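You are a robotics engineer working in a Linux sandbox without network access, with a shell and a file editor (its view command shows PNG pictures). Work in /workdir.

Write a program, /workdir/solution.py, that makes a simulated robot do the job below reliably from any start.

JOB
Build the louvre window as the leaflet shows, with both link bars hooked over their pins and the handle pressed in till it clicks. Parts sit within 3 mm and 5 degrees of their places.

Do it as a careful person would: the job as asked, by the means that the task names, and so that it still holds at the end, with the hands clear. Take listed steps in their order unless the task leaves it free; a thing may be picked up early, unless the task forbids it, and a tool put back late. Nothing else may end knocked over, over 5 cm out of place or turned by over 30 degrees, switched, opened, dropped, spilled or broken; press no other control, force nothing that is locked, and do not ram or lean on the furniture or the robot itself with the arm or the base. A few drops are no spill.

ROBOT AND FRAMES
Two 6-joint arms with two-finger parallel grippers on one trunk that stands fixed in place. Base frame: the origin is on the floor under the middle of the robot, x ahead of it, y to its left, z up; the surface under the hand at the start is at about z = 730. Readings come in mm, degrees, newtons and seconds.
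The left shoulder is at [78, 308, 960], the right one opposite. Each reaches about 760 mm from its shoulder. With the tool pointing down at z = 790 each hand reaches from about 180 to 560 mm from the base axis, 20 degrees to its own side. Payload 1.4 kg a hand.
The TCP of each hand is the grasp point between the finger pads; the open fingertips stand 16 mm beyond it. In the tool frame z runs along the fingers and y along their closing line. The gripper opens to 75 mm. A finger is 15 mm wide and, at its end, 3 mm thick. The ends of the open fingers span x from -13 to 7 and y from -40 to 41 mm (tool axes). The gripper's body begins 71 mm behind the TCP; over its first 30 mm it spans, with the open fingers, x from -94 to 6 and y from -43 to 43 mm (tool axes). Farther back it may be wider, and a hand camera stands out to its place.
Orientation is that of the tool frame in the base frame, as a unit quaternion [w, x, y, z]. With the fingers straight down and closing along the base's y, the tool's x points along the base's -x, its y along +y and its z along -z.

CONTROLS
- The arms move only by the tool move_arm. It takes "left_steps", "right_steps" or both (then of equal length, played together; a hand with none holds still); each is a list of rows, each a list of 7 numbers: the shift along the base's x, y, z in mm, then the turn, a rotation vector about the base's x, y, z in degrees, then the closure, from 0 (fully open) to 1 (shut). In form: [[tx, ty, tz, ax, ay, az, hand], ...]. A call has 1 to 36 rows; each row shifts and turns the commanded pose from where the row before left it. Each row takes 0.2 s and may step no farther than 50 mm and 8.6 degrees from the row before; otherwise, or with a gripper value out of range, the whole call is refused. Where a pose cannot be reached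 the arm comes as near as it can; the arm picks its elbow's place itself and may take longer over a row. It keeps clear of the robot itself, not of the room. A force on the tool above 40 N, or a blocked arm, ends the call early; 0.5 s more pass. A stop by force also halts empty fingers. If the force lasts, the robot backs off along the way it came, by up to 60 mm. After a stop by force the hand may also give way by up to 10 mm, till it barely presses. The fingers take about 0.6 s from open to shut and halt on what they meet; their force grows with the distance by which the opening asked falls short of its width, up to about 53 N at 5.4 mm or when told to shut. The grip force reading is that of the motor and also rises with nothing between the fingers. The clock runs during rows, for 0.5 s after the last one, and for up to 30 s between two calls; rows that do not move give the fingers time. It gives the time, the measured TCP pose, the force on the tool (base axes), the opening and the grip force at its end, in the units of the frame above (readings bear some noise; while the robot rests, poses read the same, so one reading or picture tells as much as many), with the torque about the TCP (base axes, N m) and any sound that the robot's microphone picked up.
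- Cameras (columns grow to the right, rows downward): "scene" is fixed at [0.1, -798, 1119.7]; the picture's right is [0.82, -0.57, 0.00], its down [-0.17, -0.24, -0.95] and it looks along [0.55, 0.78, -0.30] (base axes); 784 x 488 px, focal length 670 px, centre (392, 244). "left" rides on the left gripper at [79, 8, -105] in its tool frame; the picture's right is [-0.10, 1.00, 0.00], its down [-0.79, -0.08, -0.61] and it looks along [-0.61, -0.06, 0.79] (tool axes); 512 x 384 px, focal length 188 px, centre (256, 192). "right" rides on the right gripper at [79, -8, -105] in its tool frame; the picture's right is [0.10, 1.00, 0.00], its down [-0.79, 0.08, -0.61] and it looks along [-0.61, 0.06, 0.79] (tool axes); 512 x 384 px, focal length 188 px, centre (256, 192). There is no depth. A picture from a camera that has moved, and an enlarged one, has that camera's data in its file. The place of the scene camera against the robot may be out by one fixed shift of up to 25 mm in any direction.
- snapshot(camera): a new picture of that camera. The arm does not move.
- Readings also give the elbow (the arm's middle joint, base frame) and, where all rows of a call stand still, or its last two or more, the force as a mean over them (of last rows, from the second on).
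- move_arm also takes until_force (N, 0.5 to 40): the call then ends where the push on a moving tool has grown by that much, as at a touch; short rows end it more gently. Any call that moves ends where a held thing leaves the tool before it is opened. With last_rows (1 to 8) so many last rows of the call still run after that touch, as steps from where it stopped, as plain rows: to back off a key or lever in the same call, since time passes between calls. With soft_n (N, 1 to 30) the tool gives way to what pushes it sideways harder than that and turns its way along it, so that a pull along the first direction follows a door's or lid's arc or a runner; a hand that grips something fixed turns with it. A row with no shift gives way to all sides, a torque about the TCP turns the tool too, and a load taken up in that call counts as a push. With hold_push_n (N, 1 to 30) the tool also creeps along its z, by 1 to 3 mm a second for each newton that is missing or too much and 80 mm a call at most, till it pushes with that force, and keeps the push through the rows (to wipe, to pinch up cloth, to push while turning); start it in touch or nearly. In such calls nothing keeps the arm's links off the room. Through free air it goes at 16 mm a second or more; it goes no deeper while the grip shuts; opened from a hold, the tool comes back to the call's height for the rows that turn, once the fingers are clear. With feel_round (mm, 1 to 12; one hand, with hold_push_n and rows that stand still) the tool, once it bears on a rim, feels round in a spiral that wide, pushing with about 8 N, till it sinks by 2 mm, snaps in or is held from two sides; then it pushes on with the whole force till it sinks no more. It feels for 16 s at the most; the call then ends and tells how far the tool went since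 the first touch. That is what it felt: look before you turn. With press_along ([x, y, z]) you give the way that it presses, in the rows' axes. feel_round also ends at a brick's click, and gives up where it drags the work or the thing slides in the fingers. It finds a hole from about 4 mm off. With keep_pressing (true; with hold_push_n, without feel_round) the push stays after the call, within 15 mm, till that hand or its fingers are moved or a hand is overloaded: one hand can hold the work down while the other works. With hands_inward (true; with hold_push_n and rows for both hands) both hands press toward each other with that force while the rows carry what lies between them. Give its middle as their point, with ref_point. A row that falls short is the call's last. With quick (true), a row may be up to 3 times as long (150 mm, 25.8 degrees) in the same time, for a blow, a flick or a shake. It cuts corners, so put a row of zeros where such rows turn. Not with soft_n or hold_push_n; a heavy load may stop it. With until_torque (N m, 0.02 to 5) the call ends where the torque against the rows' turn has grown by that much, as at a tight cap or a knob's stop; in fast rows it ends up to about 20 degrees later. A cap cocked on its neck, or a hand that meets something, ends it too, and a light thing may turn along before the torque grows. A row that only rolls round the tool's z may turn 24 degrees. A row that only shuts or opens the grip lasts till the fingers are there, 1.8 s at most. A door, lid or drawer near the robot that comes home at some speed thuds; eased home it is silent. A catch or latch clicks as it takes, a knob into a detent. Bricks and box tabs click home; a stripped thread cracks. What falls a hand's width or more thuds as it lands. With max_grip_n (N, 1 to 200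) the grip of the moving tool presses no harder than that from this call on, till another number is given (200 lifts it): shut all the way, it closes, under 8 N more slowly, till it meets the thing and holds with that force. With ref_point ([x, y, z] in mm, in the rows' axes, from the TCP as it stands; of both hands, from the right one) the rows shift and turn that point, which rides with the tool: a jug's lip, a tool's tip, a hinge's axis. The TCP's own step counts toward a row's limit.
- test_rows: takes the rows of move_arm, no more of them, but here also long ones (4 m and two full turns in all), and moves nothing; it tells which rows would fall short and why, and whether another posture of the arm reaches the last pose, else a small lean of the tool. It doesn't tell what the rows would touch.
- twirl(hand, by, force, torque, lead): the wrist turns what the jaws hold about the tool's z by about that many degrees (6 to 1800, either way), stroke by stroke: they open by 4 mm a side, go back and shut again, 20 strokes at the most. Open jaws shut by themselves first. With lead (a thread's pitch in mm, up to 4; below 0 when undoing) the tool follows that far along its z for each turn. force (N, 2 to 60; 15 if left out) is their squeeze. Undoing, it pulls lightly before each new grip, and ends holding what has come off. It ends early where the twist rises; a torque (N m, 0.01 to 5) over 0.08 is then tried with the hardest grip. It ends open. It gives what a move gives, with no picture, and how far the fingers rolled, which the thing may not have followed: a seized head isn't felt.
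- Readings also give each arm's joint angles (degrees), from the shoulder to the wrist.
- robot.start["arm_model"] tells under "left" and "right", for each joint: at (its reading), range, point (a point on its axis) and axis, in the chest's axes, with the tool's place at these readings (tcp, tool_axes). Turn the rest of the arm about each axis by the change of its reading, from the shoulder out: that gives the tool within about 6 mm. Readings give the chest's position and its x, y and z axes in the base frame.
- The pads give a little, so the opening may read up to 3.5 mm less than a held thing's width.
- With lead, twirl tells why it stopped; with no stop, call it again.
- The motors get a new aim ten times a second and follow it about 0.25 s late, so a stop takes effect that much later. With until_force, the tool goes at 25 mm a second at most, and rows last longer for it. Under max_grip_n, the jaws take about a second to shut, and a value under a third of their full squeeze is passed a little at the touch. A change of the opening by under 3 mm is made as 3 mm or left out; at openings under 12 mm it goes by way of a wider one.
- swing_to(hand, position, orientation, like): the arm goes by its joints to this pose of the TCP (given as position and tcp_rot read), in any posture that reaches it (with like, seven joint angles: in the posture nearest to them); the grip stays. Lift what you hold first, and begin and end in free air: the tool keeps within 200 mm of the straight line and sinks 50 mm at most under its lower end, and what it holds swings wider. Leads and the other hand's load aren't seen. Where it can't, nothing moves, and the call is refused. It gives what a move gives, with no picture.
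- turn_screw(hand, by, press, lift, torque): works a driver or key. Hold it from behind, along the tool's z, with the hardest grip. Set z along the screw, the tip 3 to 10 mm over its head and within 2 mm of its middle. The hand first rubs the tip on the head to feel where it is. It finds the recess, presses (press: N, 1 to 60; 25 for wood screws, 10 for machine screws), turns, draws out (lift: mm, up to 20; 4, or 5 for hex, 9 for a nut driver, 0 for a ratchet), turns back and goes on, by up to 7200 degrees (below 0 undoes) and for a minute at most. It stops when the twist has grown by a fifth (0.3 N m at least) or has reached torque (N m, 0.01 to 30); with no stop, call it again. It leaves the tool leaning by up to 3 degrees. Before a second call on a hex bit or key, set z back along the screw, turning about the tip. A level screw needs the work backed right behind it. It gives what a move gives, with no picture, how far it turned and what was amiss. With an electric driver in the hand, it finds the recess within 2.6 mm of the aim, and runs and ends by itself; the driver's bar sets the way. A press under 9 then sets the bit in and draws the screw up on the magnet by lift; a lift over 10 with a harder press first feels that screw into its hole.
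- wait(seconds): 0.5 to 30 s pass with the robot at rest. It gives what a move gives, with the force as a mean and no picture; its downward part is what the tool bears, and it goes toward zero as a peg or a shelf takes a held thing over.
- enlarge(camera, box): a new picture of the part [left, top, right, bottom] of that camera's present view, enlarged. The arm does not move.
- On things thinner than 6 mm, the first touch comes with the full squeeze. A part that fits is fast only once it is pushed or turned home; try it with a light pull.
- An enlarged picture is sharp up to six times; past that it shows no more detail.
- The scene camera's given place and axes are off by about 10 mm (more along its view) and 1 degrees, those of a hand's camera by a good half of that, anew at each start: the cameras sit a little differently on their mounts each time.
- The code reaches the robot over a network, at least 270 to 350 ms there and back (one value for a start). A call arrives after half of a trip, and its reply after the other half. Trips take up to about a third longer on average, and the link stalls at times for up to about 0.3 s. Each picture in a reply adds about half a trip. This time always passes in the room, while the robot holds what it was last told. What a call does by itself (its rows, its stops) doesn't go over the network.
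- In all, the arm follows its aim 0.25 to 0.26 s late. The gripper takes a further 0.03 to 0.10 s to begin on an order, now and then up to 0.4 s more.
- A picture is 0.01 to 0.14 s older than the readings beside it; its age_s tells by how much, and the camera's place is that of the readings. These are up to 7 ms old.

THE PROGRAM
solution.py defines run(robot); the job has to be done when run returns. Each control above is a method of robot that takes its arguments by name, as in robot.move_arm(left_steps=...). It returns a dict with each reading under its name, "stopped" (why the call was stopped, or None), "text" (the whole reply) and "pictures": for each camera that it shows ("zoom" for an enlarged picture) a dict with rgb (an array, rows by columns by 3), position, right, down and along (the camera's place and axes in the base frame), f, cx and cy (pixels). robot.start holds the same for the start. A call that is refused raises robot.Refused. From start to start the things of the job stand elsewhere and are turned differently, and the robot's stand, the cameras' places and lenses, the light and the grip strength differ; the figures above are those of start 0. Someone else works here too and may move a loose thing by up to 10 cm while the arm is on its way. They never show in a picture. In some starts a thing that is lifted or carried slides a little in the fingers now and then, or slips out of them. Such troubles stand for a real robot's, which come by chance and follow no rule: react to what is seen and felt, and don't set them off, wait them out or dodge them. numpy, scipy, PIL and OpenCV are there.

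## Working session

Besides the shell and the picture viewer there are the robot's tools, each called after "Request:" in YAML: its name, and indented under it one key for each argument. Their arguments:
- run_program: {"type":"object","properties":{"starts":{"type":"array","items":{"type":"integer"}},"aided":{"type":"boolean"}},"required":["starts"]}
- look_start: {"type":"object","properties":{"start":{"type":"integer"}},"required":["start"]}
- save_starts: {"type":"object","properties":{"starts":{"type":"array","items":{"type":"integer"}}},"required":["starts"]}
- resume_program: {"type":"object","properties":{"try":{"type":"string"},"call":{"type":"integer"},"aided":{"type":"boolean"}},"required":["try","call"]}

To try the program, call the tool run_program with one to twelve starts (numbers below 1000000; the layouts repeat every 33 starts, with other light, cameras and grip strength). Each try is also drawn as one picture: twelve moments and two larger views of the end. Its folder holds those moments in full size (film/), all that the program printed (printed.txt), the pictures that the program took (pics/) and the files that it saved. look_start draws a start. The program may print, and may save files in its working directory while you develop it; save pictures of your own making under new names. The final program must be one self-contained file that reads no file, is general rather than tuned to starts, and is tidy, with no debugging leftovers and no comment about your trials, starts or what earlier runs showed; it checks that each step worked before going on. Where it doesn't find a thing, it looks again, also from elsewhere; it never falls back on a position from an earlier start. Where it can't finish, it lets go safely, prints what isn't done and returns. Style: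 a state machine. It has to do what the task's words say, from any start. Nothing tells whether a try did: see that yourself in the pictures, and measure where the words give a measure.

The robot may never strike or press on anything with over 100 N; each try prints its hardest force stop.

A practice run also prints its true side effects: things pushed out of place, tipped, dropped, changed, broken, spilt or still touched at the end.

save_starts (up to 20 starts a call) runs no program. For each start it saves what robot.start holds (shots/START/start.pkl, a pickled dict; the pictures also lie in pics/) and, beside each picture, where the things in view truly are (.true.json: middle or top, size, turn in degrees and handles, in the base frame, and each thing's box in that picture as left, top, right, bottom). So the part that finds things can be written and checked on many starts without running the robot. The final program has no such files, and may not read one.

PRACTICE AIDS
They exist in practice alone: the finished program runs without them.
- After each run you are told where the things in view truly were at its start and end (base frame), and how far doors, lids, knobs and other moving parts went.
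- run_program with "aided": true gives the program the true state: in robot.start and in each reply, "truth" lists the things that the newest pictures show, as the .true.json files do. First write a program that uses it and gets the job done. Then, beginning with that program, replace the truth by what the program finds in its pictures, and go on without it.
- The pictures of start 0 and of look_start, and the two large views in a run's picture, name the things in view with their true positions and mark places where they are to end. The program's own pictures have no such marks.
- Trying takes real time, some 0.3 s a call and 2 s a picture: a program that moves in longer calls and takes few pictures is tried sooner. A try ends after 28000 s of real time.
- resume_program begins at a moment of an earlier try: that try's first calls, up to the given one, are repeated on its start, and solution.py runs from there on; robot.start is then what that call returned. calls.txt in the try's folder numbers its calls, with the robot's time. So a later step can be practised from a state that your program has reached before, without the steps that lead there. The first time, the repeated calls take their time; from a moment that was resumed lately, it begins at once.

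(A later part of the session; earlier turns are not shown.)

View /workdir/tmp/s1.png

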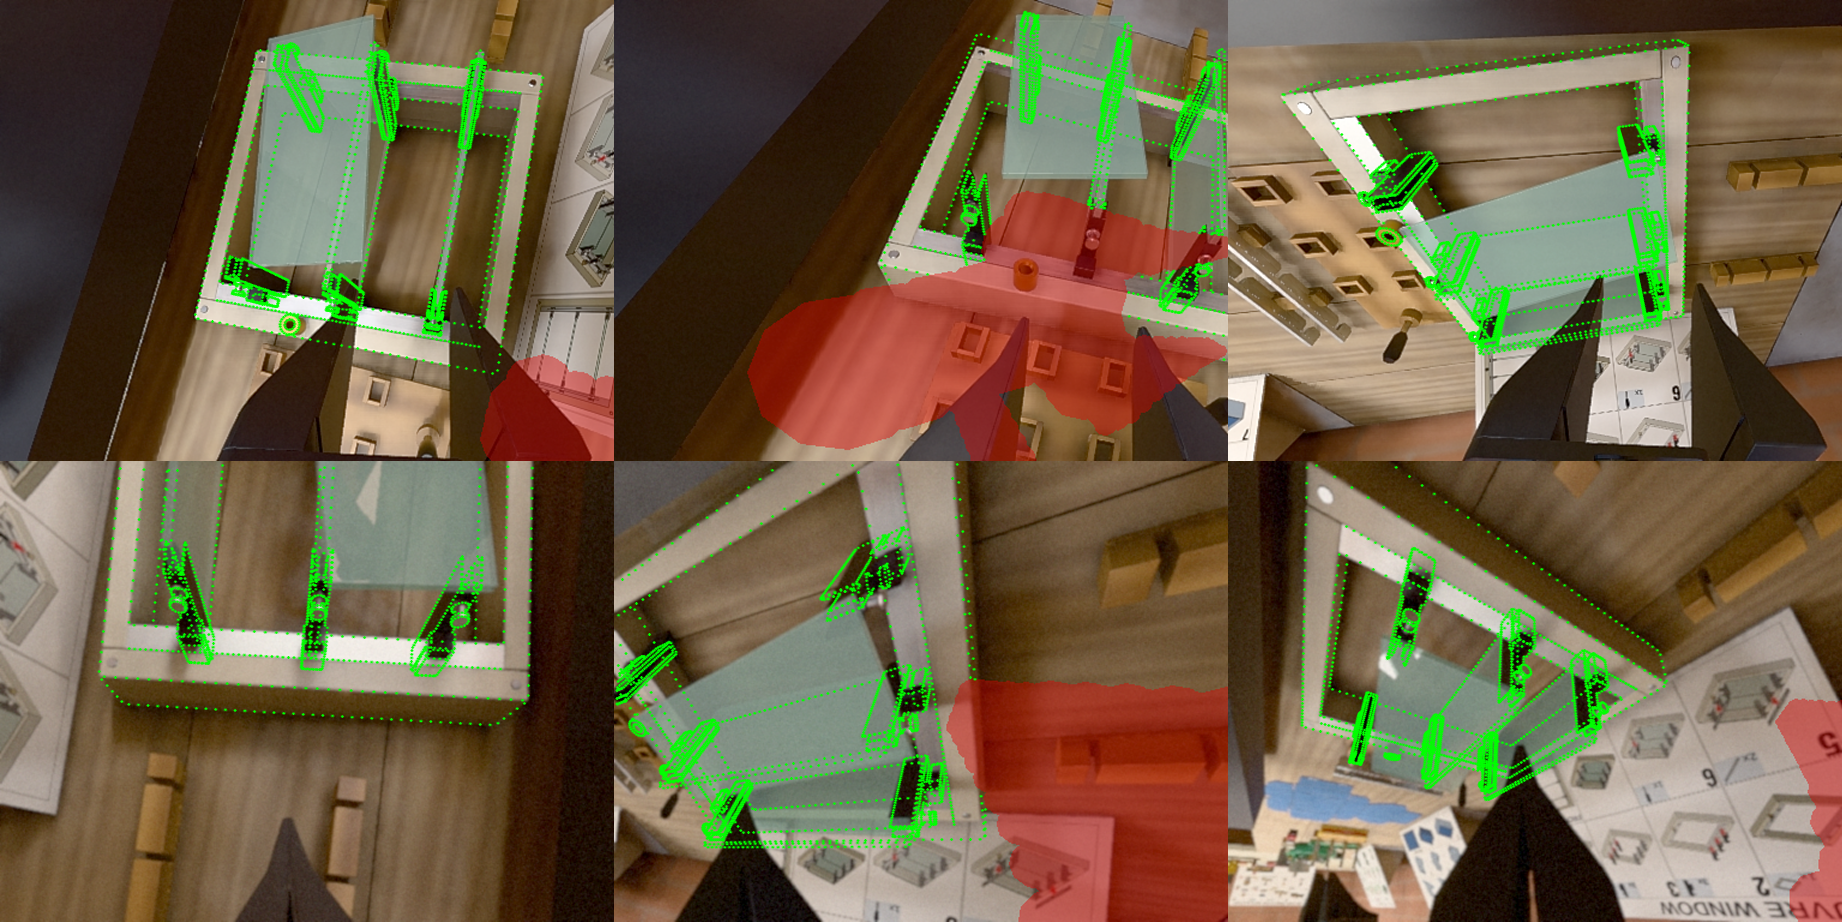

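```bash
cd /workdir && cp final_036.py solution.py && wc -l src/*.py final_036.py && diff -r src src_036 | wc -l
```

```text
   259 src/a_geometry.py
   104 src/b_models.py
   190 src/c_arm.py
   460 src/d_vision.py
   399 src/e_motion.py
   331 src/f_scene.py
   314 src/g_plans.py
   335 src/h_skills.py
   200 src/i_machine.py
  2540 final_036.py
  5132 total
116
```

```bash
cd /workdir && diff -r src_036 src -x __pycache__
```

```text
diff -r -x __pycache__ src_036/g_plans.py src/g_plans.py
10c10
< Pinch = collections.namedtuple("Pinch", "centre axis width angles beyond cost")
---
> Pinch = collections.namedtuple("Pinch", "centre axis width angles beyond cost roll", defaults=[8])
16c16,17
<     A pinch has the pads close on a point along an axis, from several angles, with the tips so far beyond the point.
---
>     A pinch has the pads close on a point along an axis, from several angles, with the tips so far beyond the point;
>     they may meet the part askew by up to roll, and so scoop up the edge of one that lies flat.
27c28
<                  @ shift(0, 0, pinch.beyond - FINGERTIP), pinch.width, pinch.cost)
---
>                  @ shift(0, 0, pinch.beyond - FINGERTIP), pinch.width, pinch.cost, pinch.roll)
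29c30
<         grasps, widths, costs = map(np.array, zip(*rows))
---
>         grasps, widths, costs, rolls = map(np.array, zip(*rows))
33c34
<         self.grasps, self.widths, self.costs = grasps[keep], widths[keep], costs[keep]
---
>         self.grasps, self.widths, self.costs, self.rolls = grasps[keep], widths[keep], costs[keep], rolls[keep]
75c76,78
<     Pinch((70, 0, 82), "y", 5, ABOVE, 14, 70), Pinch((86, 0, 50), "y", 5, (-120, -90, -60, 60, 90, 120), 14, 80)],
---
>     Pinch((70, 0, 82), "y", 5, ABOVE, 14, 70), Pinch((86, 0, 50), "y", 5, (-120, -90, -60, 60, 90, 120), 14, 80),
>     *(Pinch((x, 0, 89), "y", 5, (-40, -20, 0, 20, 40), 7, 70 + x, 40) for x in (0, 30, 60, 85)),
>     *(Pinch((94, 0, z), "y", 5, range(50, 131, 20), 7, 150, 40) for z in (50, 78))],
104c107
<     def placings(self, arm, step, grasps, widths):
---
>     def placings(self, arm, step, grasps, widths, skip=()):
120c123
<         room = np.min([self.clearance(balls, most=6).min(0), arm.own_room(q, balls).min(0), 3 * arm.room(pressing),
---
>         room = np.min([self.clearance(balls, skip, 6).min(0), arm.own_room(q, balls).min(0), 3 * arm.room(pressing),
125a129,137
>     def urgent(self, step):
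>         """The parts that go first: those over the frame or the seat, and those that were lost outside their rack."""
>         shape = step.kind.shape
>         seat = Thing(shape, self.frame.T @ step.seat)
>         racks = [thing.centre[:2] for thing in self.things if thing.shape is RACKS.get(shape)]
>         return [part for part in self.loose(shape) if seat.clearance(part.balls) < 10
>                 or np.abs(put(inv(self.frame.T), part.balls[:, :3])[:, :2]).max(1).min() < JAMB
>                 or racks and not part.merit and norm(racks - part.centre[:2]).min() > 25]
> 
128,129c140,142
<         kind = step.kind
<         values = {arm: self.placings(arm, step, kind.grasps, kind.widths).min(1) + kind.costs for arm in self.arms}
---
>         kind, skip = step.kind, self.urgent(step)
>         values = {arm: self.placings(arm, step, kind.grasps, kind.widths, skip).min(1) + kind.costs
>                   for arm in self.arms}
140,142c153,158
<         index, roll, lift = grid(np.flatnonzero(np.isfinite(values)), (-8, 0, 8), (0, 2, 4))
<         index = index.astype(int)
<         tools = shift(0, 0, lift) @ part.T @ kind.grasps[index] @ shift(0, 0, 9) @ turn("x", roll) @ shift(0, 0, -9)
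---
>         index, roll, lift = grid(np.flatnonzero(np.isfinite(values)), np.arange(-40, 41, 8), (0, 2, 4))
>         index, roll, lift = (each[np.abs(roll) <= kind.rolls[index.astype(int)]] for each in (index, roll, lift))
>         index, scoop = index.astype(int), np.maximum(np.abs(roll) - 8, 0)
>         tools = shift(0, 0, lift) @ part.T @ kind.grasps[index] @ shift(*PAD) @ turn("x", roll) @ shift(*-PAD)
>         hanging = put(tools @ inv(kind.grasps[index]), part.shape.corners)[..., 2].min(1)
>         rise = kind.lift + np.maximum(part.corners[:, 2].min() - hanging, 0) * (scoop > 0)
144c160
<         q = arm.ik(np.array([*away, shift(0, 0, kind.lift) @ tools]), margin=0)
---
>         q = arm.ik(np.array([*away, shift(0, 0, rise) @ tools]), margin=0)
146c162
<         costs += self.random.uniform(0, 25 * part.failures, len(costs))
---
>         costs += scoop + self.random.uniform(0, 25 * part.failures, len(costs))
152c168
<         widths, soft, picks = kind.widths[index], self.loose(CLIP), []
---
>         widths, soft, picks = kind.widths[index] + 0.4 * scoop[best], self.loose(CLIP), []
163c179,180
<                 picks.append(Pick(total[k], arm, part, inv(part.T) @ tools[k], widths[k], widths[k] + 2 * margin))
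---
>                 picks.append(Pick(total[k], arm, part, inv(part.T) @ tools[k], kind.widths[index[k]],
>                                   widths[k] + 2 * margin))
diff -r -x __pycache__ src_036/h_skills.py src/h_skills.py
43c43
<         start, heights = arm.tool, np.arange(least, 130, 10)
---
>         start, heights = arm.tool, np.arange(least, 130 + 90 * bool(arm.held), 10)
90c90,91
<         if short >= 6 or not max(width - 4.5, SHUT) < arm.opening < width + 3:
---
>         askew = np.degrees(np.arccos(np.abs(grasp[:3, 1]).max().clip(0, 1)))
>         if short >= 6 or not max(width - 4.5, SHUT) < arm.opening < width + max(3, askew / 2 - 1):
diff -r -x __pycache__ src_036/i_machine.py src/i_machine.py
49c49
<         """Decides how to get hold of a part; one that is in the seat's way goes first, unless it sits in it."""
---
>         """Decides how to get hold of a part, unless one already sits in the seat."""
51,52c51
<         seat = Thing(kind.shape, self.frame.T @ self.step.seat)
<         parts = [part for part in self.loose(kind.shape) if seat.clearance(part.balls) < 10] or self.loose(kind.shape)
---
>         parts = self.urgent(self.step) or self.loose(kind.shape)
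58,60c57,60
<         if self.plan and self.plan.part.merit < kind.sure:
<             self.spots.insert(0, (self.plan.part.centre, kind.shape.radius + (40 if self.plan.part.merit else 100)))
<         elif self.plan and self.plan.part.failures % 4 < 3:
---
>         part = self.plan.part if self.plan else next((part for part in parts if not part.merit), None)
>         if part and part.merit < kind.sure:
>             self.spots.insert(0, (part.centre, kind.shape.radius + (40 if part.merit else 100)))
>         elif part and part.failures % 4 < 3:
62,63c62,63
<         elif self.plan:
<             self.plan.part.failures += 1
---
>         elif part:
>             part.failures += 1
```

```bash
cd /workdir && cat src/d_vision.py
```

```text
# ---------------------------------------------------------------- fitting models to pictures

CAMERA_DOUBT = np.array([1.0, 1.0, 1.0, 0.2, 0.2, 0.2])


def sample(image, pixels):
    flat = pixels.astype(np.float32).reshape(len(pixels), -1, 2)
    values = cv2.remap(image, flat[..., 0], flat[..., 1], cv2.INTER_LINEAR, borderMode=cv2.BORDER_REPLICATE)
    return values.reshape(pixels.shape[:-1] + image.shape[2:])


class View:
    """A hand camera's picture, with the camera's pose and the depth at which the robot blocks each pixel."""

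    def __init__(self, picture, arm, balls):
        self.arm, self.motors, self.rgb = arm, arm.motors, picture["rgb"]
        self.f, self.c = picture["f"], np.array([picture["cx"], picture["cy"]]) - 0.5
        self.T, self.masks = arm.camera(self.motors), {}
        self.blocked = np.full(self.rgb.shape[:2], 9999, np.uint16)
        centres, radii = put(inv(self.T), balls[:, :3]), balls[:, 3] * 1.05 + 1
        ahead = (centres[:, 2] > 5) & (norm(centres) > 1.3 * radii)
        centres, radii = centres[ahead], radii[ahead]
        widths = radii / np.sqrt(1 - (radii / norm(centres)) ** 2)
        rims = put(heading(centres, [1, 0, 0]), rod("z", (0, 0), [(0, 1)], 12)) * widths[:, None, None]
        rims += centres[:, None]
        corners = np.clip(rims[..., :2] / np.maximum(rims[..., 2:], 2) * self.f + self.c, -9000, 9000)
        depths = norm(centres) - radii
        for k in np.argsort(-depths):
            cv2.fillConvexPoly(self.blocked, corners[k].round().astype(np.int32), int(depths[k]))

    @property
    def eye(self):
        return self.T[:3, 3]

    @property
    def image(self):
        return self.rgb.astype(np.float32)

    def pixels(self, points):
        local = (points - self.eye) @ self.T[:3, :3]
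        return local[..., :2] / np.maximum(local[..., 2:], 1) * self.f + self.c

    def probe(self, image, poses, points):
        """The image's values at the points of a thing, for each of its poses; NaN outside the picture."""
        lens = np.array([[self.f, 0, self.c[0], 0], [0, self.f, self.c[1], 0], [0, 0, 1, 0]]) @ inv(self.T)
        points, values = np.swapaxes(points, -1, -2).astype(np.float32), []
        for k in range(0, len(poses), 2000):
            M = (lens @ poses[k:k + 2000]).astype(np.float32)
            x, y, z = np.swapaxes(M[..., :3] @ (points[k:k + 2000] if points.ndim == 3 else points) + M[..., 3:], 0, 1)
            z = np.maximum(z, 1)
            values.append(cv2.remap(image, x / z, y / z, cv2.INTER_LINEAR, borderValue=(np.nan,) * 4))
        return np.concatenate(values) if values else np.zeros((0, points.shape[-1]))

    def likeness(self, colour):
        """How well each pixel fits a colour, from 0 to 1; the wood in the picture sets the scale."""
        if colour not in self.masks:
            self.masks[colour] = self.mask(colour)
        return self.masks[colour]

    def mask(self, colour):
        red, green, blue = np.moveaxis(cv2.GaussianBlur(self.image, (0, 0), 0.8) + 1, -1, 0)
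        wood = (red - blue > 0.2 * green) & (green > 50)
        wood |= wood.sum() < 500
        warmth, light = (red - blue) / max(np.percentile((red - blue)[wood], 45), 25), green / np.median(green[wood])
        if colour == "dark":
            not_warm = (0.5 + 2 * np.maximum(0.45 - light, 0) - warmth) / 0.06
            not_blue = (0.3 - (blue - red - 8) / green) / 0.03
            return expit(np.minimum(not_warm, not_blue)) * expit((1.2 - light) / 0.08)
        if colour == "pale":
            return expit((0.6 - warmth / light) / 0.1) * expit((red / np.median(red[wood]) - 0.85) / 0.06)
        if colour == "orange":
            return expit((warmth / light - 1.35) / 0.12)
        if colour == "green":
            return expit((1.08 - red / green) / 0.03) * expit((0.97 - blue / green) / 0.02)
        if colour == "grey":
            return expit((self.streaks(blue / green, 18) - 0.06) / 0.015) * expit((light - 0.45) / 0.06)
        return expit((self.streaks(blue, 6) - 22) / 6) * expit((0.8 - warmth) / 0.1)

    def streaks(self, image, reach):
        """How far each pixel stands out above the image within reach (mm) of it."""
        size = 2 * int(reach * self.f / (self.eye[2] - TABLE)) + 3
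        return cv2.morphologyEx(image, cv2.MORPH_TOPHAT, np.ones((size, size)))

    def without(self, things):
        """The same view with what these things cover left out."""
        view = copy.copy(self)
        view.blocked = self.blocked.copy()
        for thing in things:
            for corners in thing.shape.solids:
                corners = put(thing.T, corners)
                depth = (corners - self.eye) @ self.T[:3, 2] - 20
                cuts = [a + (b - a) * u / (u - v) for a, u in zip(corners[depth > 0], depth[depth > 0])
                        for b, v in zip(corners[depth <= 0], depth[depth <= 0])]
                if depth.max() > 0:
                    pixels = self.pixels(np.vstack([corners[depth > 0], *cuts])).round().astype(np.int32)
                    cv2.fillConvexPoly(view.blocked, cv2.convexHull(pixels), 0)
        return view

    def unblocked(self, image):
        """The image with NaN where the robot is in the way."""
        image = image.astype(np.float32)
        image[self.blocked < 9999] = np.nan
        return image

    def rays(self, pixels):
        return unit(np.concatenate([(pixels - self.c) / self.f, np.ones(pixels.shape[:-1] + (1,))], -1)
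                    @ self.T[:3, :3].T)

    def shows(self, points, pixels=None):
        """Which points lie in the picture and are not behind the robot."""
        pixels = self.pixels(points) if pixels is None else pixels
        inside = ((pixels > 2) & (pixels < np.array(self.blocked.shape[::-1]) - 3)).all(-1)
        inside &= (points - self.eye) @ self.T[:3, 2] > 20
        index = np.where(inside[..., None], pixels, 0).round().astype(int)
        return inside & (self.blocked[index[..., 1], index[..., 0]] > norm(points - self.eye))


class Outline:
    """The edge points of a thing that a view should show, and where it does show edges near them."""

    def __init__(self, view, thing, others=()):
        shape, T = thing.shape, thing.T
        index, rim = shape.seen(put(inv(T), view.eye))
        points = put(T, shape.points[index])
        keep = view.shows(points)
        for other in others:
            if other is not thing and keep.any():
                offset, rays = other.centre - view.eye, unit(points - view.eye)
                near = keep & (offset @ offset - (rays @ offset) ** 2 < other.shape.radius ** 2)
                keep[near] = ~other.shape.hides(put(inv(other.T), view.eye), put(inv(other.T), points[near]))
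        self.view, self.thing, self.index, self.rim = view, thing, index[keep], rim[keep]
        self.weight = shape.weight[self.index]
        self.project()

    def project(self):
        view, shape, T = self.view, self.thing.shape, self.thing.T
        self.points = put(T, shape.points[self.index])
        self.pixels = view.pixels(self.points)
        along = view.pixels(self.points + shape.tangents[self.index] @ T[:3, :3].T) - self.pixels
        outward = view.pixels(self.points + unit(shape.normals[self.index].sum(1)) @ T[:3, :3].T) - self.pixels
        self.normals = unit(along)[:, ::-1] * [-1, 1]
        self.normals *= np.where(np.sum(outward * self.normals, 1) < 0, -1, 1)[:, None]
        self.scale = view.f / np.maximum((self.points - view.eye) @ view.T[:3, 2], 20)
        self.length = norm(along) * shape.length[self.index]

    def search(self, image, reach):
        """Finds the best edge within reach (mm) across each point: its offset in pixels and its strength."""
        self.reach = reach = max(1.5, reach * np.median(self.scale))
        step = max(0.5, reach / 16)
        offsets = np.arange(-np.ceil(reach / step) - 2, np.ceil(reach / step) + 3) * step
        along = self.normals[:, ::-1] * [-1, 1] * np.clip(self.length, 1, 9)[:, None] / 3
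        across = self.pixels[:, None] + offsets[:, None] * self.normals[:, None]
        profile = sum(sample(image, across + k * along[:, None]) for k in (-1, 0, 1)) / 3
        slope = norm(profile[:, 2:] - profile[:, :-2]) * (4.6 / np.sqrt(profile.mean((1, 2)) + 4))[:, None]
        slope[:, 1:-1] = slope[:, 1:-1] / 2 + (slope[:, 2:] + slope[:, :-2]) / 4
        a, b, c = slope[:, :-2], slope[:, 1:-1], slope[:, 2:]
        merit = ((b >= a) & (b > c) & (b > 2.5)) * np.minimum(b, 25) ** 0.7 * np.exp(-(offsets[2:-2] / reach) ** 2)
        best = np.arange(len(merit)), merit.argmax(1)
        a, b, c = a[best], b[best], c[best]
        self.offset = offsets[2:-2][best[1]] + step / 2 * np.clip((a - c) / np.minimum(a - 2 * b + c, -1e-6), -1, 1)
        self.strength = np.where(merit[best] > 0, np.minimum(b / 12, 1), 0)

    def equations(self):
        """Normal equations for a nudge of the thing about the base's origin."""
        view = self.view
        local = (self.points - view.eye) @ view.T[:3, :3]
        pull = np.c_[self.normals, -np.sum(self.normals * local[:, :2], 1) / local[:, 2]] @ view.T[:3, :3].T
        J = np.c_[pull, np.radians(np.cross(self.points, pull))] * self.scale[:, None]
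        share = self.weight * np.minimum(self.length / self.scale / 10, 1) / (0.4 ** 2 + (0.25 * self.scale) ** 2)
        weight = share * self.strength / (1 + (self.offset / (0.4 * self.reach)) ** 2) ** 2
        return J.T @ (J * weight[:, None]), J.T @ (weight * self.offset)

    def rater(self, width):
        """A function that rates poses near the thing's by the contrast across these edges, width pixels a side."""
        view, shape = self.view, self.thing.shape
        image = view.unblocked(np.sqrt(cv2.GaussianBlur(view.image, (0, 0), 0.6 * width) + 4))
        across = np.c_[self.normals, 0 * self.scale] @ view.T[:3, :3].T @ self.thing.T[:3, :3]
        across *= width / self.scale[:, None]
        points = np.vstack([shape.points[self.index] + across, shape.points[self.index] - across])
        weights = self.weight * self.length / np.maximum(self.scale, 3) * np.where(self.rim, 1, 0.6)

        def rate(poses):
            one, two = np.split(view.probe(image, poses, points), 2, axis=1)
            contrast = np.nan_to_num(np.einsum("pnc,pnc->pn", one - two, one - two))
            return contrast / (contrast + 2.0) @ weights

        return rate

    def support(self):
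        """The length of outline (mm) that has an edge right on it, and the whole length."""
        length = self.weight * self.length / self.scale * np.where(self.rim, 1, 0.5)
        on = np.exp(-self.offset ** 2 / (0.8 ** 2 + (0.5 * self.scale) ** 2)) * np.minimum(2 * self.strength, 1)
        return np.array([length @ on, length.sum()])


def about_origin(point):
    """Maps a nudge about a point to the same nudge about the base's origin."""
    A = np.eye(6)
    A[:3, 3:] = np.radians(np.cross(point, np.eye(3))).T
    return A


class Belief:
    """Where a view or thing is thought to be, and how surely: doubts are along the axes given (or the base's).

    With an anchor, the belief rides along with that view, as a held part does with its hand's camera.
    """

    def __init__(self, item, doubt, axes=np.eye(3), anchor=None):
        self.item, self.anchor = item, anchor
        self.pivot = item.shape.centre if isinstance(item, Thing) else np.zeros(3)
        self.guess = (inv(anchor.T) if anchor else np.eye(4)) @ item.T @ shift(*self.pivot)
        axes = np.kron(np.eye(2), axes)
        self.weight = axes @ np.diag(1 / np.square(doubt)) @ axes.T

    @property
    def point(self):
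        return put(self.item.T, self.pivot)

    def miss(self):
        return gap(self.item.T @ shift(*self.pivot), self.anchor.T @ self.guess if self.anchor else self.guess)


def adjust(views, things, beliefs, reaches, others=()):
    """Moves the views and things that have a belief till the things' edges lie on those in the pictures.

    Returns the outlines as they end. The others only hide things.
    """
    slot = {id(belief.item): slice(6 * k, 6 * k + 6) for k, belief in enumerate(beliefs)}
    images, outlines = {id(view): view.image for view in views}, []
    for k, reach in enumerate([*reaches, reaches[-1]]):
        if k % 2 == 0:
            outlines = [Outline(view, thing, [*things, *others]) for view in views for thing in things]
            outlines = [outline for outline in outlines if len(outline.index) > 3]
        for outline in outlines:
            outline.project()
            outline.search(images[id(outline.view)], reach)
        if k == len(reaches) or not beliefs:
            break
        levers = {id(belief.item): about_origin(belief.point) for belief in beliefs}
        H, g = np.zeros((6 * len(beliefs),) * 2), np.zeros(6 * len(beliefs))
        for belief in beliefs:
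            J = np.zeros((6, len(g)))
            J[:, slot[id(belief.item)]] = np.eye(6)
            if id(belief.anchor) in slot:
                J[:, slot[id(belief.anchor)]] = -about_origin(-belief.point) @ levers[id(belief.anchor)]
            H, g = H + J.T @ belief.weight @ J, g - J.T @ belief.weight @ belief.miss()
        for outline in outlines:
            J = np.zeros((6, len(g)))
            for item, sign in ((outline.thing, 1), (outline.view, -1)):
                if id(item) in slot:
                    J[:, slot[id(item)]] = sign * levers[id(item)]
            A, b = outline.equations()
            H, g = H + J.T @ A @ J, g + J.T @ b
        step = np.linalg.solve(H, g)
        for belief in beliefs:
            belief.item.T = nudge(belief.item.T, step[slot[id(belief.item)]], belief.point)
    return outlines


def support(outlines, thing=None):
    """The share of a thing's outline that the pictures bear out, and the length (mm) they bear out."""
    on, whole = sum((o.support() for o in outlines if thing in (None, o.thing)), np.zeros(2))
    return on / max(whole, 20), on


def appraiser(views, shape, centre, width, by_colour=True):
    """A function that rates any poses of the shape by its colour and by the contrast over width mm across its edges."""
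    images = []
    for view in views:
        blur = max(0.6 * width * view.f / norm(centre - view.eye), 0.6)
        colour = view.likeness(shape.colour) if by_colour else np.ones(view.blocked.shape)
        layers = np.dstack([np.sqrt(view.image[..., ::2] + 4), colour])
        images.append(view.unblocked(cv2.GaussianBlur(layers, (0, 0), blur)))
    points, across, outer = np.split(shape.aspects, [3, 6], axis=2)
    pairs = np.concatenate([points - width * across, points + width * across], 1)

    def rate(poses):
        total, seen = 0, 0
        for view, image in zip(views, images):
            aspect = ((put(inv(poses), view.eye) - shape.centre) @ DIRECTIONS.T).argmax(1)
            step = np.subtract(*np.split(view.probe(image, poses, pairs[aspect]), 2, axis=1))
            contrast = step[..., 0] ** 2 + step[..., 1] ** 2
            edges = contrast / (contrast + 1.0) + 0.5 * step[..., 2] * outer[aspect, :, 0]
            colour = view.probe(image, poses, shape.spots)[..., 2]
            total = total + np.nan_to_num(edges).mean(1) + 1.5 * np.nan_to_num(colour - 1).mean(1)
            seen = seen + np.isfinite(edges).mean(1)
        return total / np.maximum(seen, 0.7 * min(len(views), 3)) - np.maximum(1 - seen, 0)

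    return lambda poses: np.concatenate([rate(poses[k:k + 4000]) for k in range(0, len(poses), 4000)])


def tint(views, colour, poses, points):
    """For each pose, how well the points show the colour: the mean over the views, less where few views see them."""
    values = np.array([view.probe(view.unblocked(view.likeness(colour)), poses, points) for view in views])
    return (np.nansum(values, 0) / np.maximum(np.isfinite(values).sum(0), min(len(views), 2))).mean(1)


def hunt(score, views, shape, seeds, reach, doubt, random, rounds=20, width=40, keep=8):
    """Improves the seed poses by ever smaller random nudges; returns the poses and their scores, best first.

    A nudge moves the shape by about reach mm as the views see it, and by no more than the doubt: six sizes along
    and about the base's axes, or six nudges.
    """
    moved = put(nudge(seeds[:, None], np.eye(7, 6, -1), put(seeds, shape.centre)[:, None]), shape.corners)
    H = np.linalg.inv(doubt.T @ doubt) if np.ndim(doubt) == 2 else np.diag(1 / np.square(doubt))
    for view in views:
        rays = moved - view.eye
        J = ((unit(rays[:, 1:]) - unit(rays[:, :1])) * norm(rays[:, :1])[..., None]).reshape(len(seeds), 6, -1)
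        H = H + J @ np.swapaxes(J, 1, 2) / (8 * len(views) * reach ** 2)
    best, merits, spreads = seeds, score(seeds), np.swapaxes(np.linalg.cholesky(np.linalg.inv(H)), 1, 2)
    for k in range(rounds):
        steps = random.normal(size=(len(best), width, 6)) @ spreads * 0.2 ** (k / rounds)
        steps *= random.uniform(0.15, 1, (len(best), width, 1))
        trials = nudge(best[:, None], steps, put(best, shape.centre)[:, None])
        scores = score(trials.reshape(-1, 4, 4)).reshape(len(best), width)
        rows, picks = np.arange(len(best)), scores.argmax(1)
        best = np.where((scores[rows, picks] > merits)[:, None, None], trials[rows, picks], best)
        merits = np.maximum(merits, scores[rows, picks])
        order = np.argsort(-merits)[:max(keep, int(0.87 * len(best)))]
        best, merits, spreads = best[order], merits[order], spreads[order]
    return best, merits


def resting(shape, poses):
    """Rates poses by how likely it is that the shape has come to rest in them."""
    balls = carry(poses, shape.balls[::len(shape.balls) // 40 + 1])
    height = (balls[..., 2] - balls[..., 3]).min(-1) - TABLE
    inward = np.maximum(200 - balls[..., 0].mean(-1), 0)
    return -(np.minimum(height + 2, 0) / 12) ** 2 - np.clip(height - 2, 0, 60) / 400 - (inward / 30) ** 2


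def spread_out(poses, merit, count):
    """So many of the poses with a merit above zero: the best of each square of the table first, then the next best."""
    order = np.argsort(-merit)[:np.sum(merit > 0)]
    cells = poses[order, :2, 3] // 42 @ [1000, 1]
    by_cell = np.argsort(cells, kind="stable")
    rank = np.arange(len(order)) - np.searchsorted(cells[by_cell], cells[by_cell])
    return poses[order[by_cell[np.argsort(rank, kind="stable")[:count]]]]


def tumbled(views, shape, low, high, solids, random):
    """Poses in which a long, dark thing may lie in a part of the table, judged by colour alone.

    Wide dark areas, such as the floor beyond the table's edge, are left out.
    """
    axes = [*(np.arange(a, b, 7) for a, b in zip(low, high)), TABLE + np.arange(7, 72, 8)]
    spots = shift(*grid(*axes))
    merit = tint(views, shape.colour, spots, np.zeros((1, 3)))
    backdrop = grey_opening(merit.reshape([len(axis) for axis in axes]), (9, 9, 1), mode="nearest").ravel()
    merit -= np.maximum(backdrop + 0.2, 0.6)
    spots, merit = spots[merit > 0], merit[merit > 0]
    for thing in solids:
        merit[thing.distance(spots[:, :3, 3]) < 2] = 0
    yaw, pitch = grid(np.arange(0, 180, 12), (-55, -32, -14, 0, 14, 32, 55))
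    slants = np.vstack([turn("z", yaw) @ turn("y", 90 + pitch), [np.eye(4)]])
    lines = (spread_out(spots, merit, 1800)[:, None] @ slants).reshape(-1, 4, 4)
    half, middle = np.ptp(shape.spots[:, 2]) / 2, np.median(shape.spots, 0)
    lines = lines[lines[:, 2, 3] - half * np.abs(lines[:, 2, 2]) > TABLE]
    merit = tint(views, shape.colour, lines, block([0], [0], np.linspace(-half, half, 7)))
    lines = random.permutation(spread_out(lines, merit - 0.6, 6000))[:1400]
    flip, roll = grid((0, 180), np.arange(0, 360, 45))
    return (lines[:, None] @ turn("x", flip) @ turn("z", roll) @ shift(*-middle)).reshape(-1, 4, 4)


def strewn(views, shape, low, high, random, count=400000):
    """Poses in which a flat thing may lie or lean in a part of the table, judged by colour alone."""
    pitch, roll = random.normal(0, [12, 35], (count, 2)).T * (random.random(count) < 0.6)
    poses = (shift(*random.uniform(low, high, (count, 2)).T, 0) @ turn("z", random.uniform(0, 360, count))
             @ turn("y", pitch) @ turn("x", 90 + roll) @ shift(*-shape.centre))
    height = random.uniform(0, 60, count) * (random.random(count) < 0.35)
    poses = shift(0, 0, TABLE + height - put(poses, shape.corners)[..., 2].min(1)) @ poses
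    return poses[np.argsort(-tint(views, shape.colour, poses, shape.spots))[:20000]]


def search(views, shape, seeds, doubt, widths, limit, least, random, prior=lambda poses: 0, by_colour=True):
    """Up to so many things of the shape, found from the seeds; what one covers is left out for the next."""
    found = []
    while len(found) < limit and len(seeds):
        rest, poses, centre = [view.without(found) for view in views], seeds, put(seeds, shape.centre).mean(0)
        for stage, width in enumerate(widths, 1):
            rate = appraiser(rest, shape, centre, width, by_colour)
            scores = rate(poses) + prior(poses)
            if stage == 1:
                seeds = seeds[np.argsort(-scores)[:6 * len(seeds) // 10 + 1]]
            poses = distinct(poses, scores, 48 // stage, 2 * width, shape.radius / 2)
            poses, scores = hunt(lambda poses: rate(poses) + prior(poses), views, shape, poses, 2.5 * width, doubt,
                                 random, 12, 30, 48 // (stage + 1))
        new, fill = [], np.c_[shape.spots, np.zeros(len(shape.spots))] if shape.balls is None else shape.balls
        for T, score in zip(poses, scores):
            if score > max(least, scores[0] - 0.25) and len(found + new) < limit and all(
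                    thing.clearance(carry(T, fill)) > (15 if thing in new else -3) for thing in found + new):
                new.append(Thing(shape, T))
                new[-1].score = score  #DEV
        for thing in new:
            seeds = seeds[thing.distance(put(seeds, shape.spots[::4])).min(1, initial=9) > min(shape.radius / 8 - 7, 8)]
        found += new
        if not new:
            break
    return found


def register(view, things, doubt, random, others=()):
    """Sets a view's pose by things whose places are known; returns their outlines."""
    outlines = [Outline(view, thing, [*things, *others]) for thing in things]
    outlines = [outline for outline in outlines if len(outline.index) > 10]
    if outlines:
        first, worlds = outlines[0].thing, nudge(np.eye(4), random.normal(size=(1500, 6)) * doubt, view.eye)
        for size, count in ((2.5, 24), (1.2, 6)):
            raters = [(outline.rater(max(size * np.median(outline.scale), 0.9)), outline.thing) for outline in outlines]

            def score(poses):
                slip = norm(gap(first.T @ inv(poses) @ view.T, view.T) / doubt)
                return sum(rate(poses @ inv(first.T) @ thing.T) for rate, thing in raters) / (1 + 0.012 * slip ** 2)

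            seeds = (worlds @ first.T)[np.argsort(-score(worlds @ first.T))[:count]]
            worlds = hunt(score, [view], first.shape, seeds, 2 * size, 2 * doubt, random, 12, 24, 6)[0] @ inv(first.T)
        view.T = inv(worlds[0]) @ view.T
    return adjust([view], things, [Belief(view, doubt)], (2, 2, 1.5, 1.5), others)


def refit(views, part, doubt, random, axes=np.eye(3), others=()):
    """Sets a part's pose, which is known but for the doubt (along the axes); returns its outlines."""
    shape, spread = part.shape, np.diag(doubt) @ np.kron(np.eye(2), axes.T)
    belief, start, trials = Belief(part, doubt, axes), part.T @ shift(*shape.centre), []

    def prior(poses):
        return -0.012 * norm(gap(poses @ shift(*shape.centre), start) @ np.linalg.inv(spread)) ** 2

    seeds = nudge(part.T, random.normal(size=(2500, 6)) * random.uniform(0, 1.5, (2500, 1)) @ spread, part.centre)
    guess, centre = part.T, part.centre
    for by_colour in (False,) if shape is BAR else (True, False):
        poses = seeds
        for width, count in ((1.6, 32), (0.8, 12)):
            rate = appraiser(views, shape, centre, width, by_colour)
            poses = distinct(poses, rate(poses) + prior(poses), count, 2 * width, shape.radius / 2)
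            poses, scores = hunt(lambda poses: rate(poses) + prior(poses), views, shape, poses, 2.5 * width, spread,
                                 random, 12, 30, 2 * count // 3)
        for part.T in [*distinct(poses, scores, 4, 2, shape.radius / 2), guess]:
            outlines = adjust(views, [part], [belief], (1.5, 1.5, 1, 1), others)
            trials.append((support(outlines)[0] + 0.8 * prior(part.T), part.T, outlines))
        merits = [merit for merit, _, _ in trials] + 0.3 * rate(np.array([T for _, T, _ in trials]))
        _, part.T, outlines = trials[merits.argmax()]
        if support(outlines)[0] > 0.68:
            break
    return outlines


def distinct(poses, scores, count, apart, lever=100.0):
    """The best poses, each at least so far from the better ones; a turn counts as its way at this lever."""
    order = np.argsort(-scores)[:200 * count]
    poses = poses[order]
    marks = np.c_[poses[:, :3, 3], poses[:, :3, :3].reshape(-1, 9) * lever / np.sqrt(2)]
    free, chosen = np.ones(len(poses), bool), []
    while free.any() and len(chosen) < count:
        chosen.append(free.argmax())
        free &= norm(marks - marks[chosen[-1]]) > apart
    return poses[chosen]
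```

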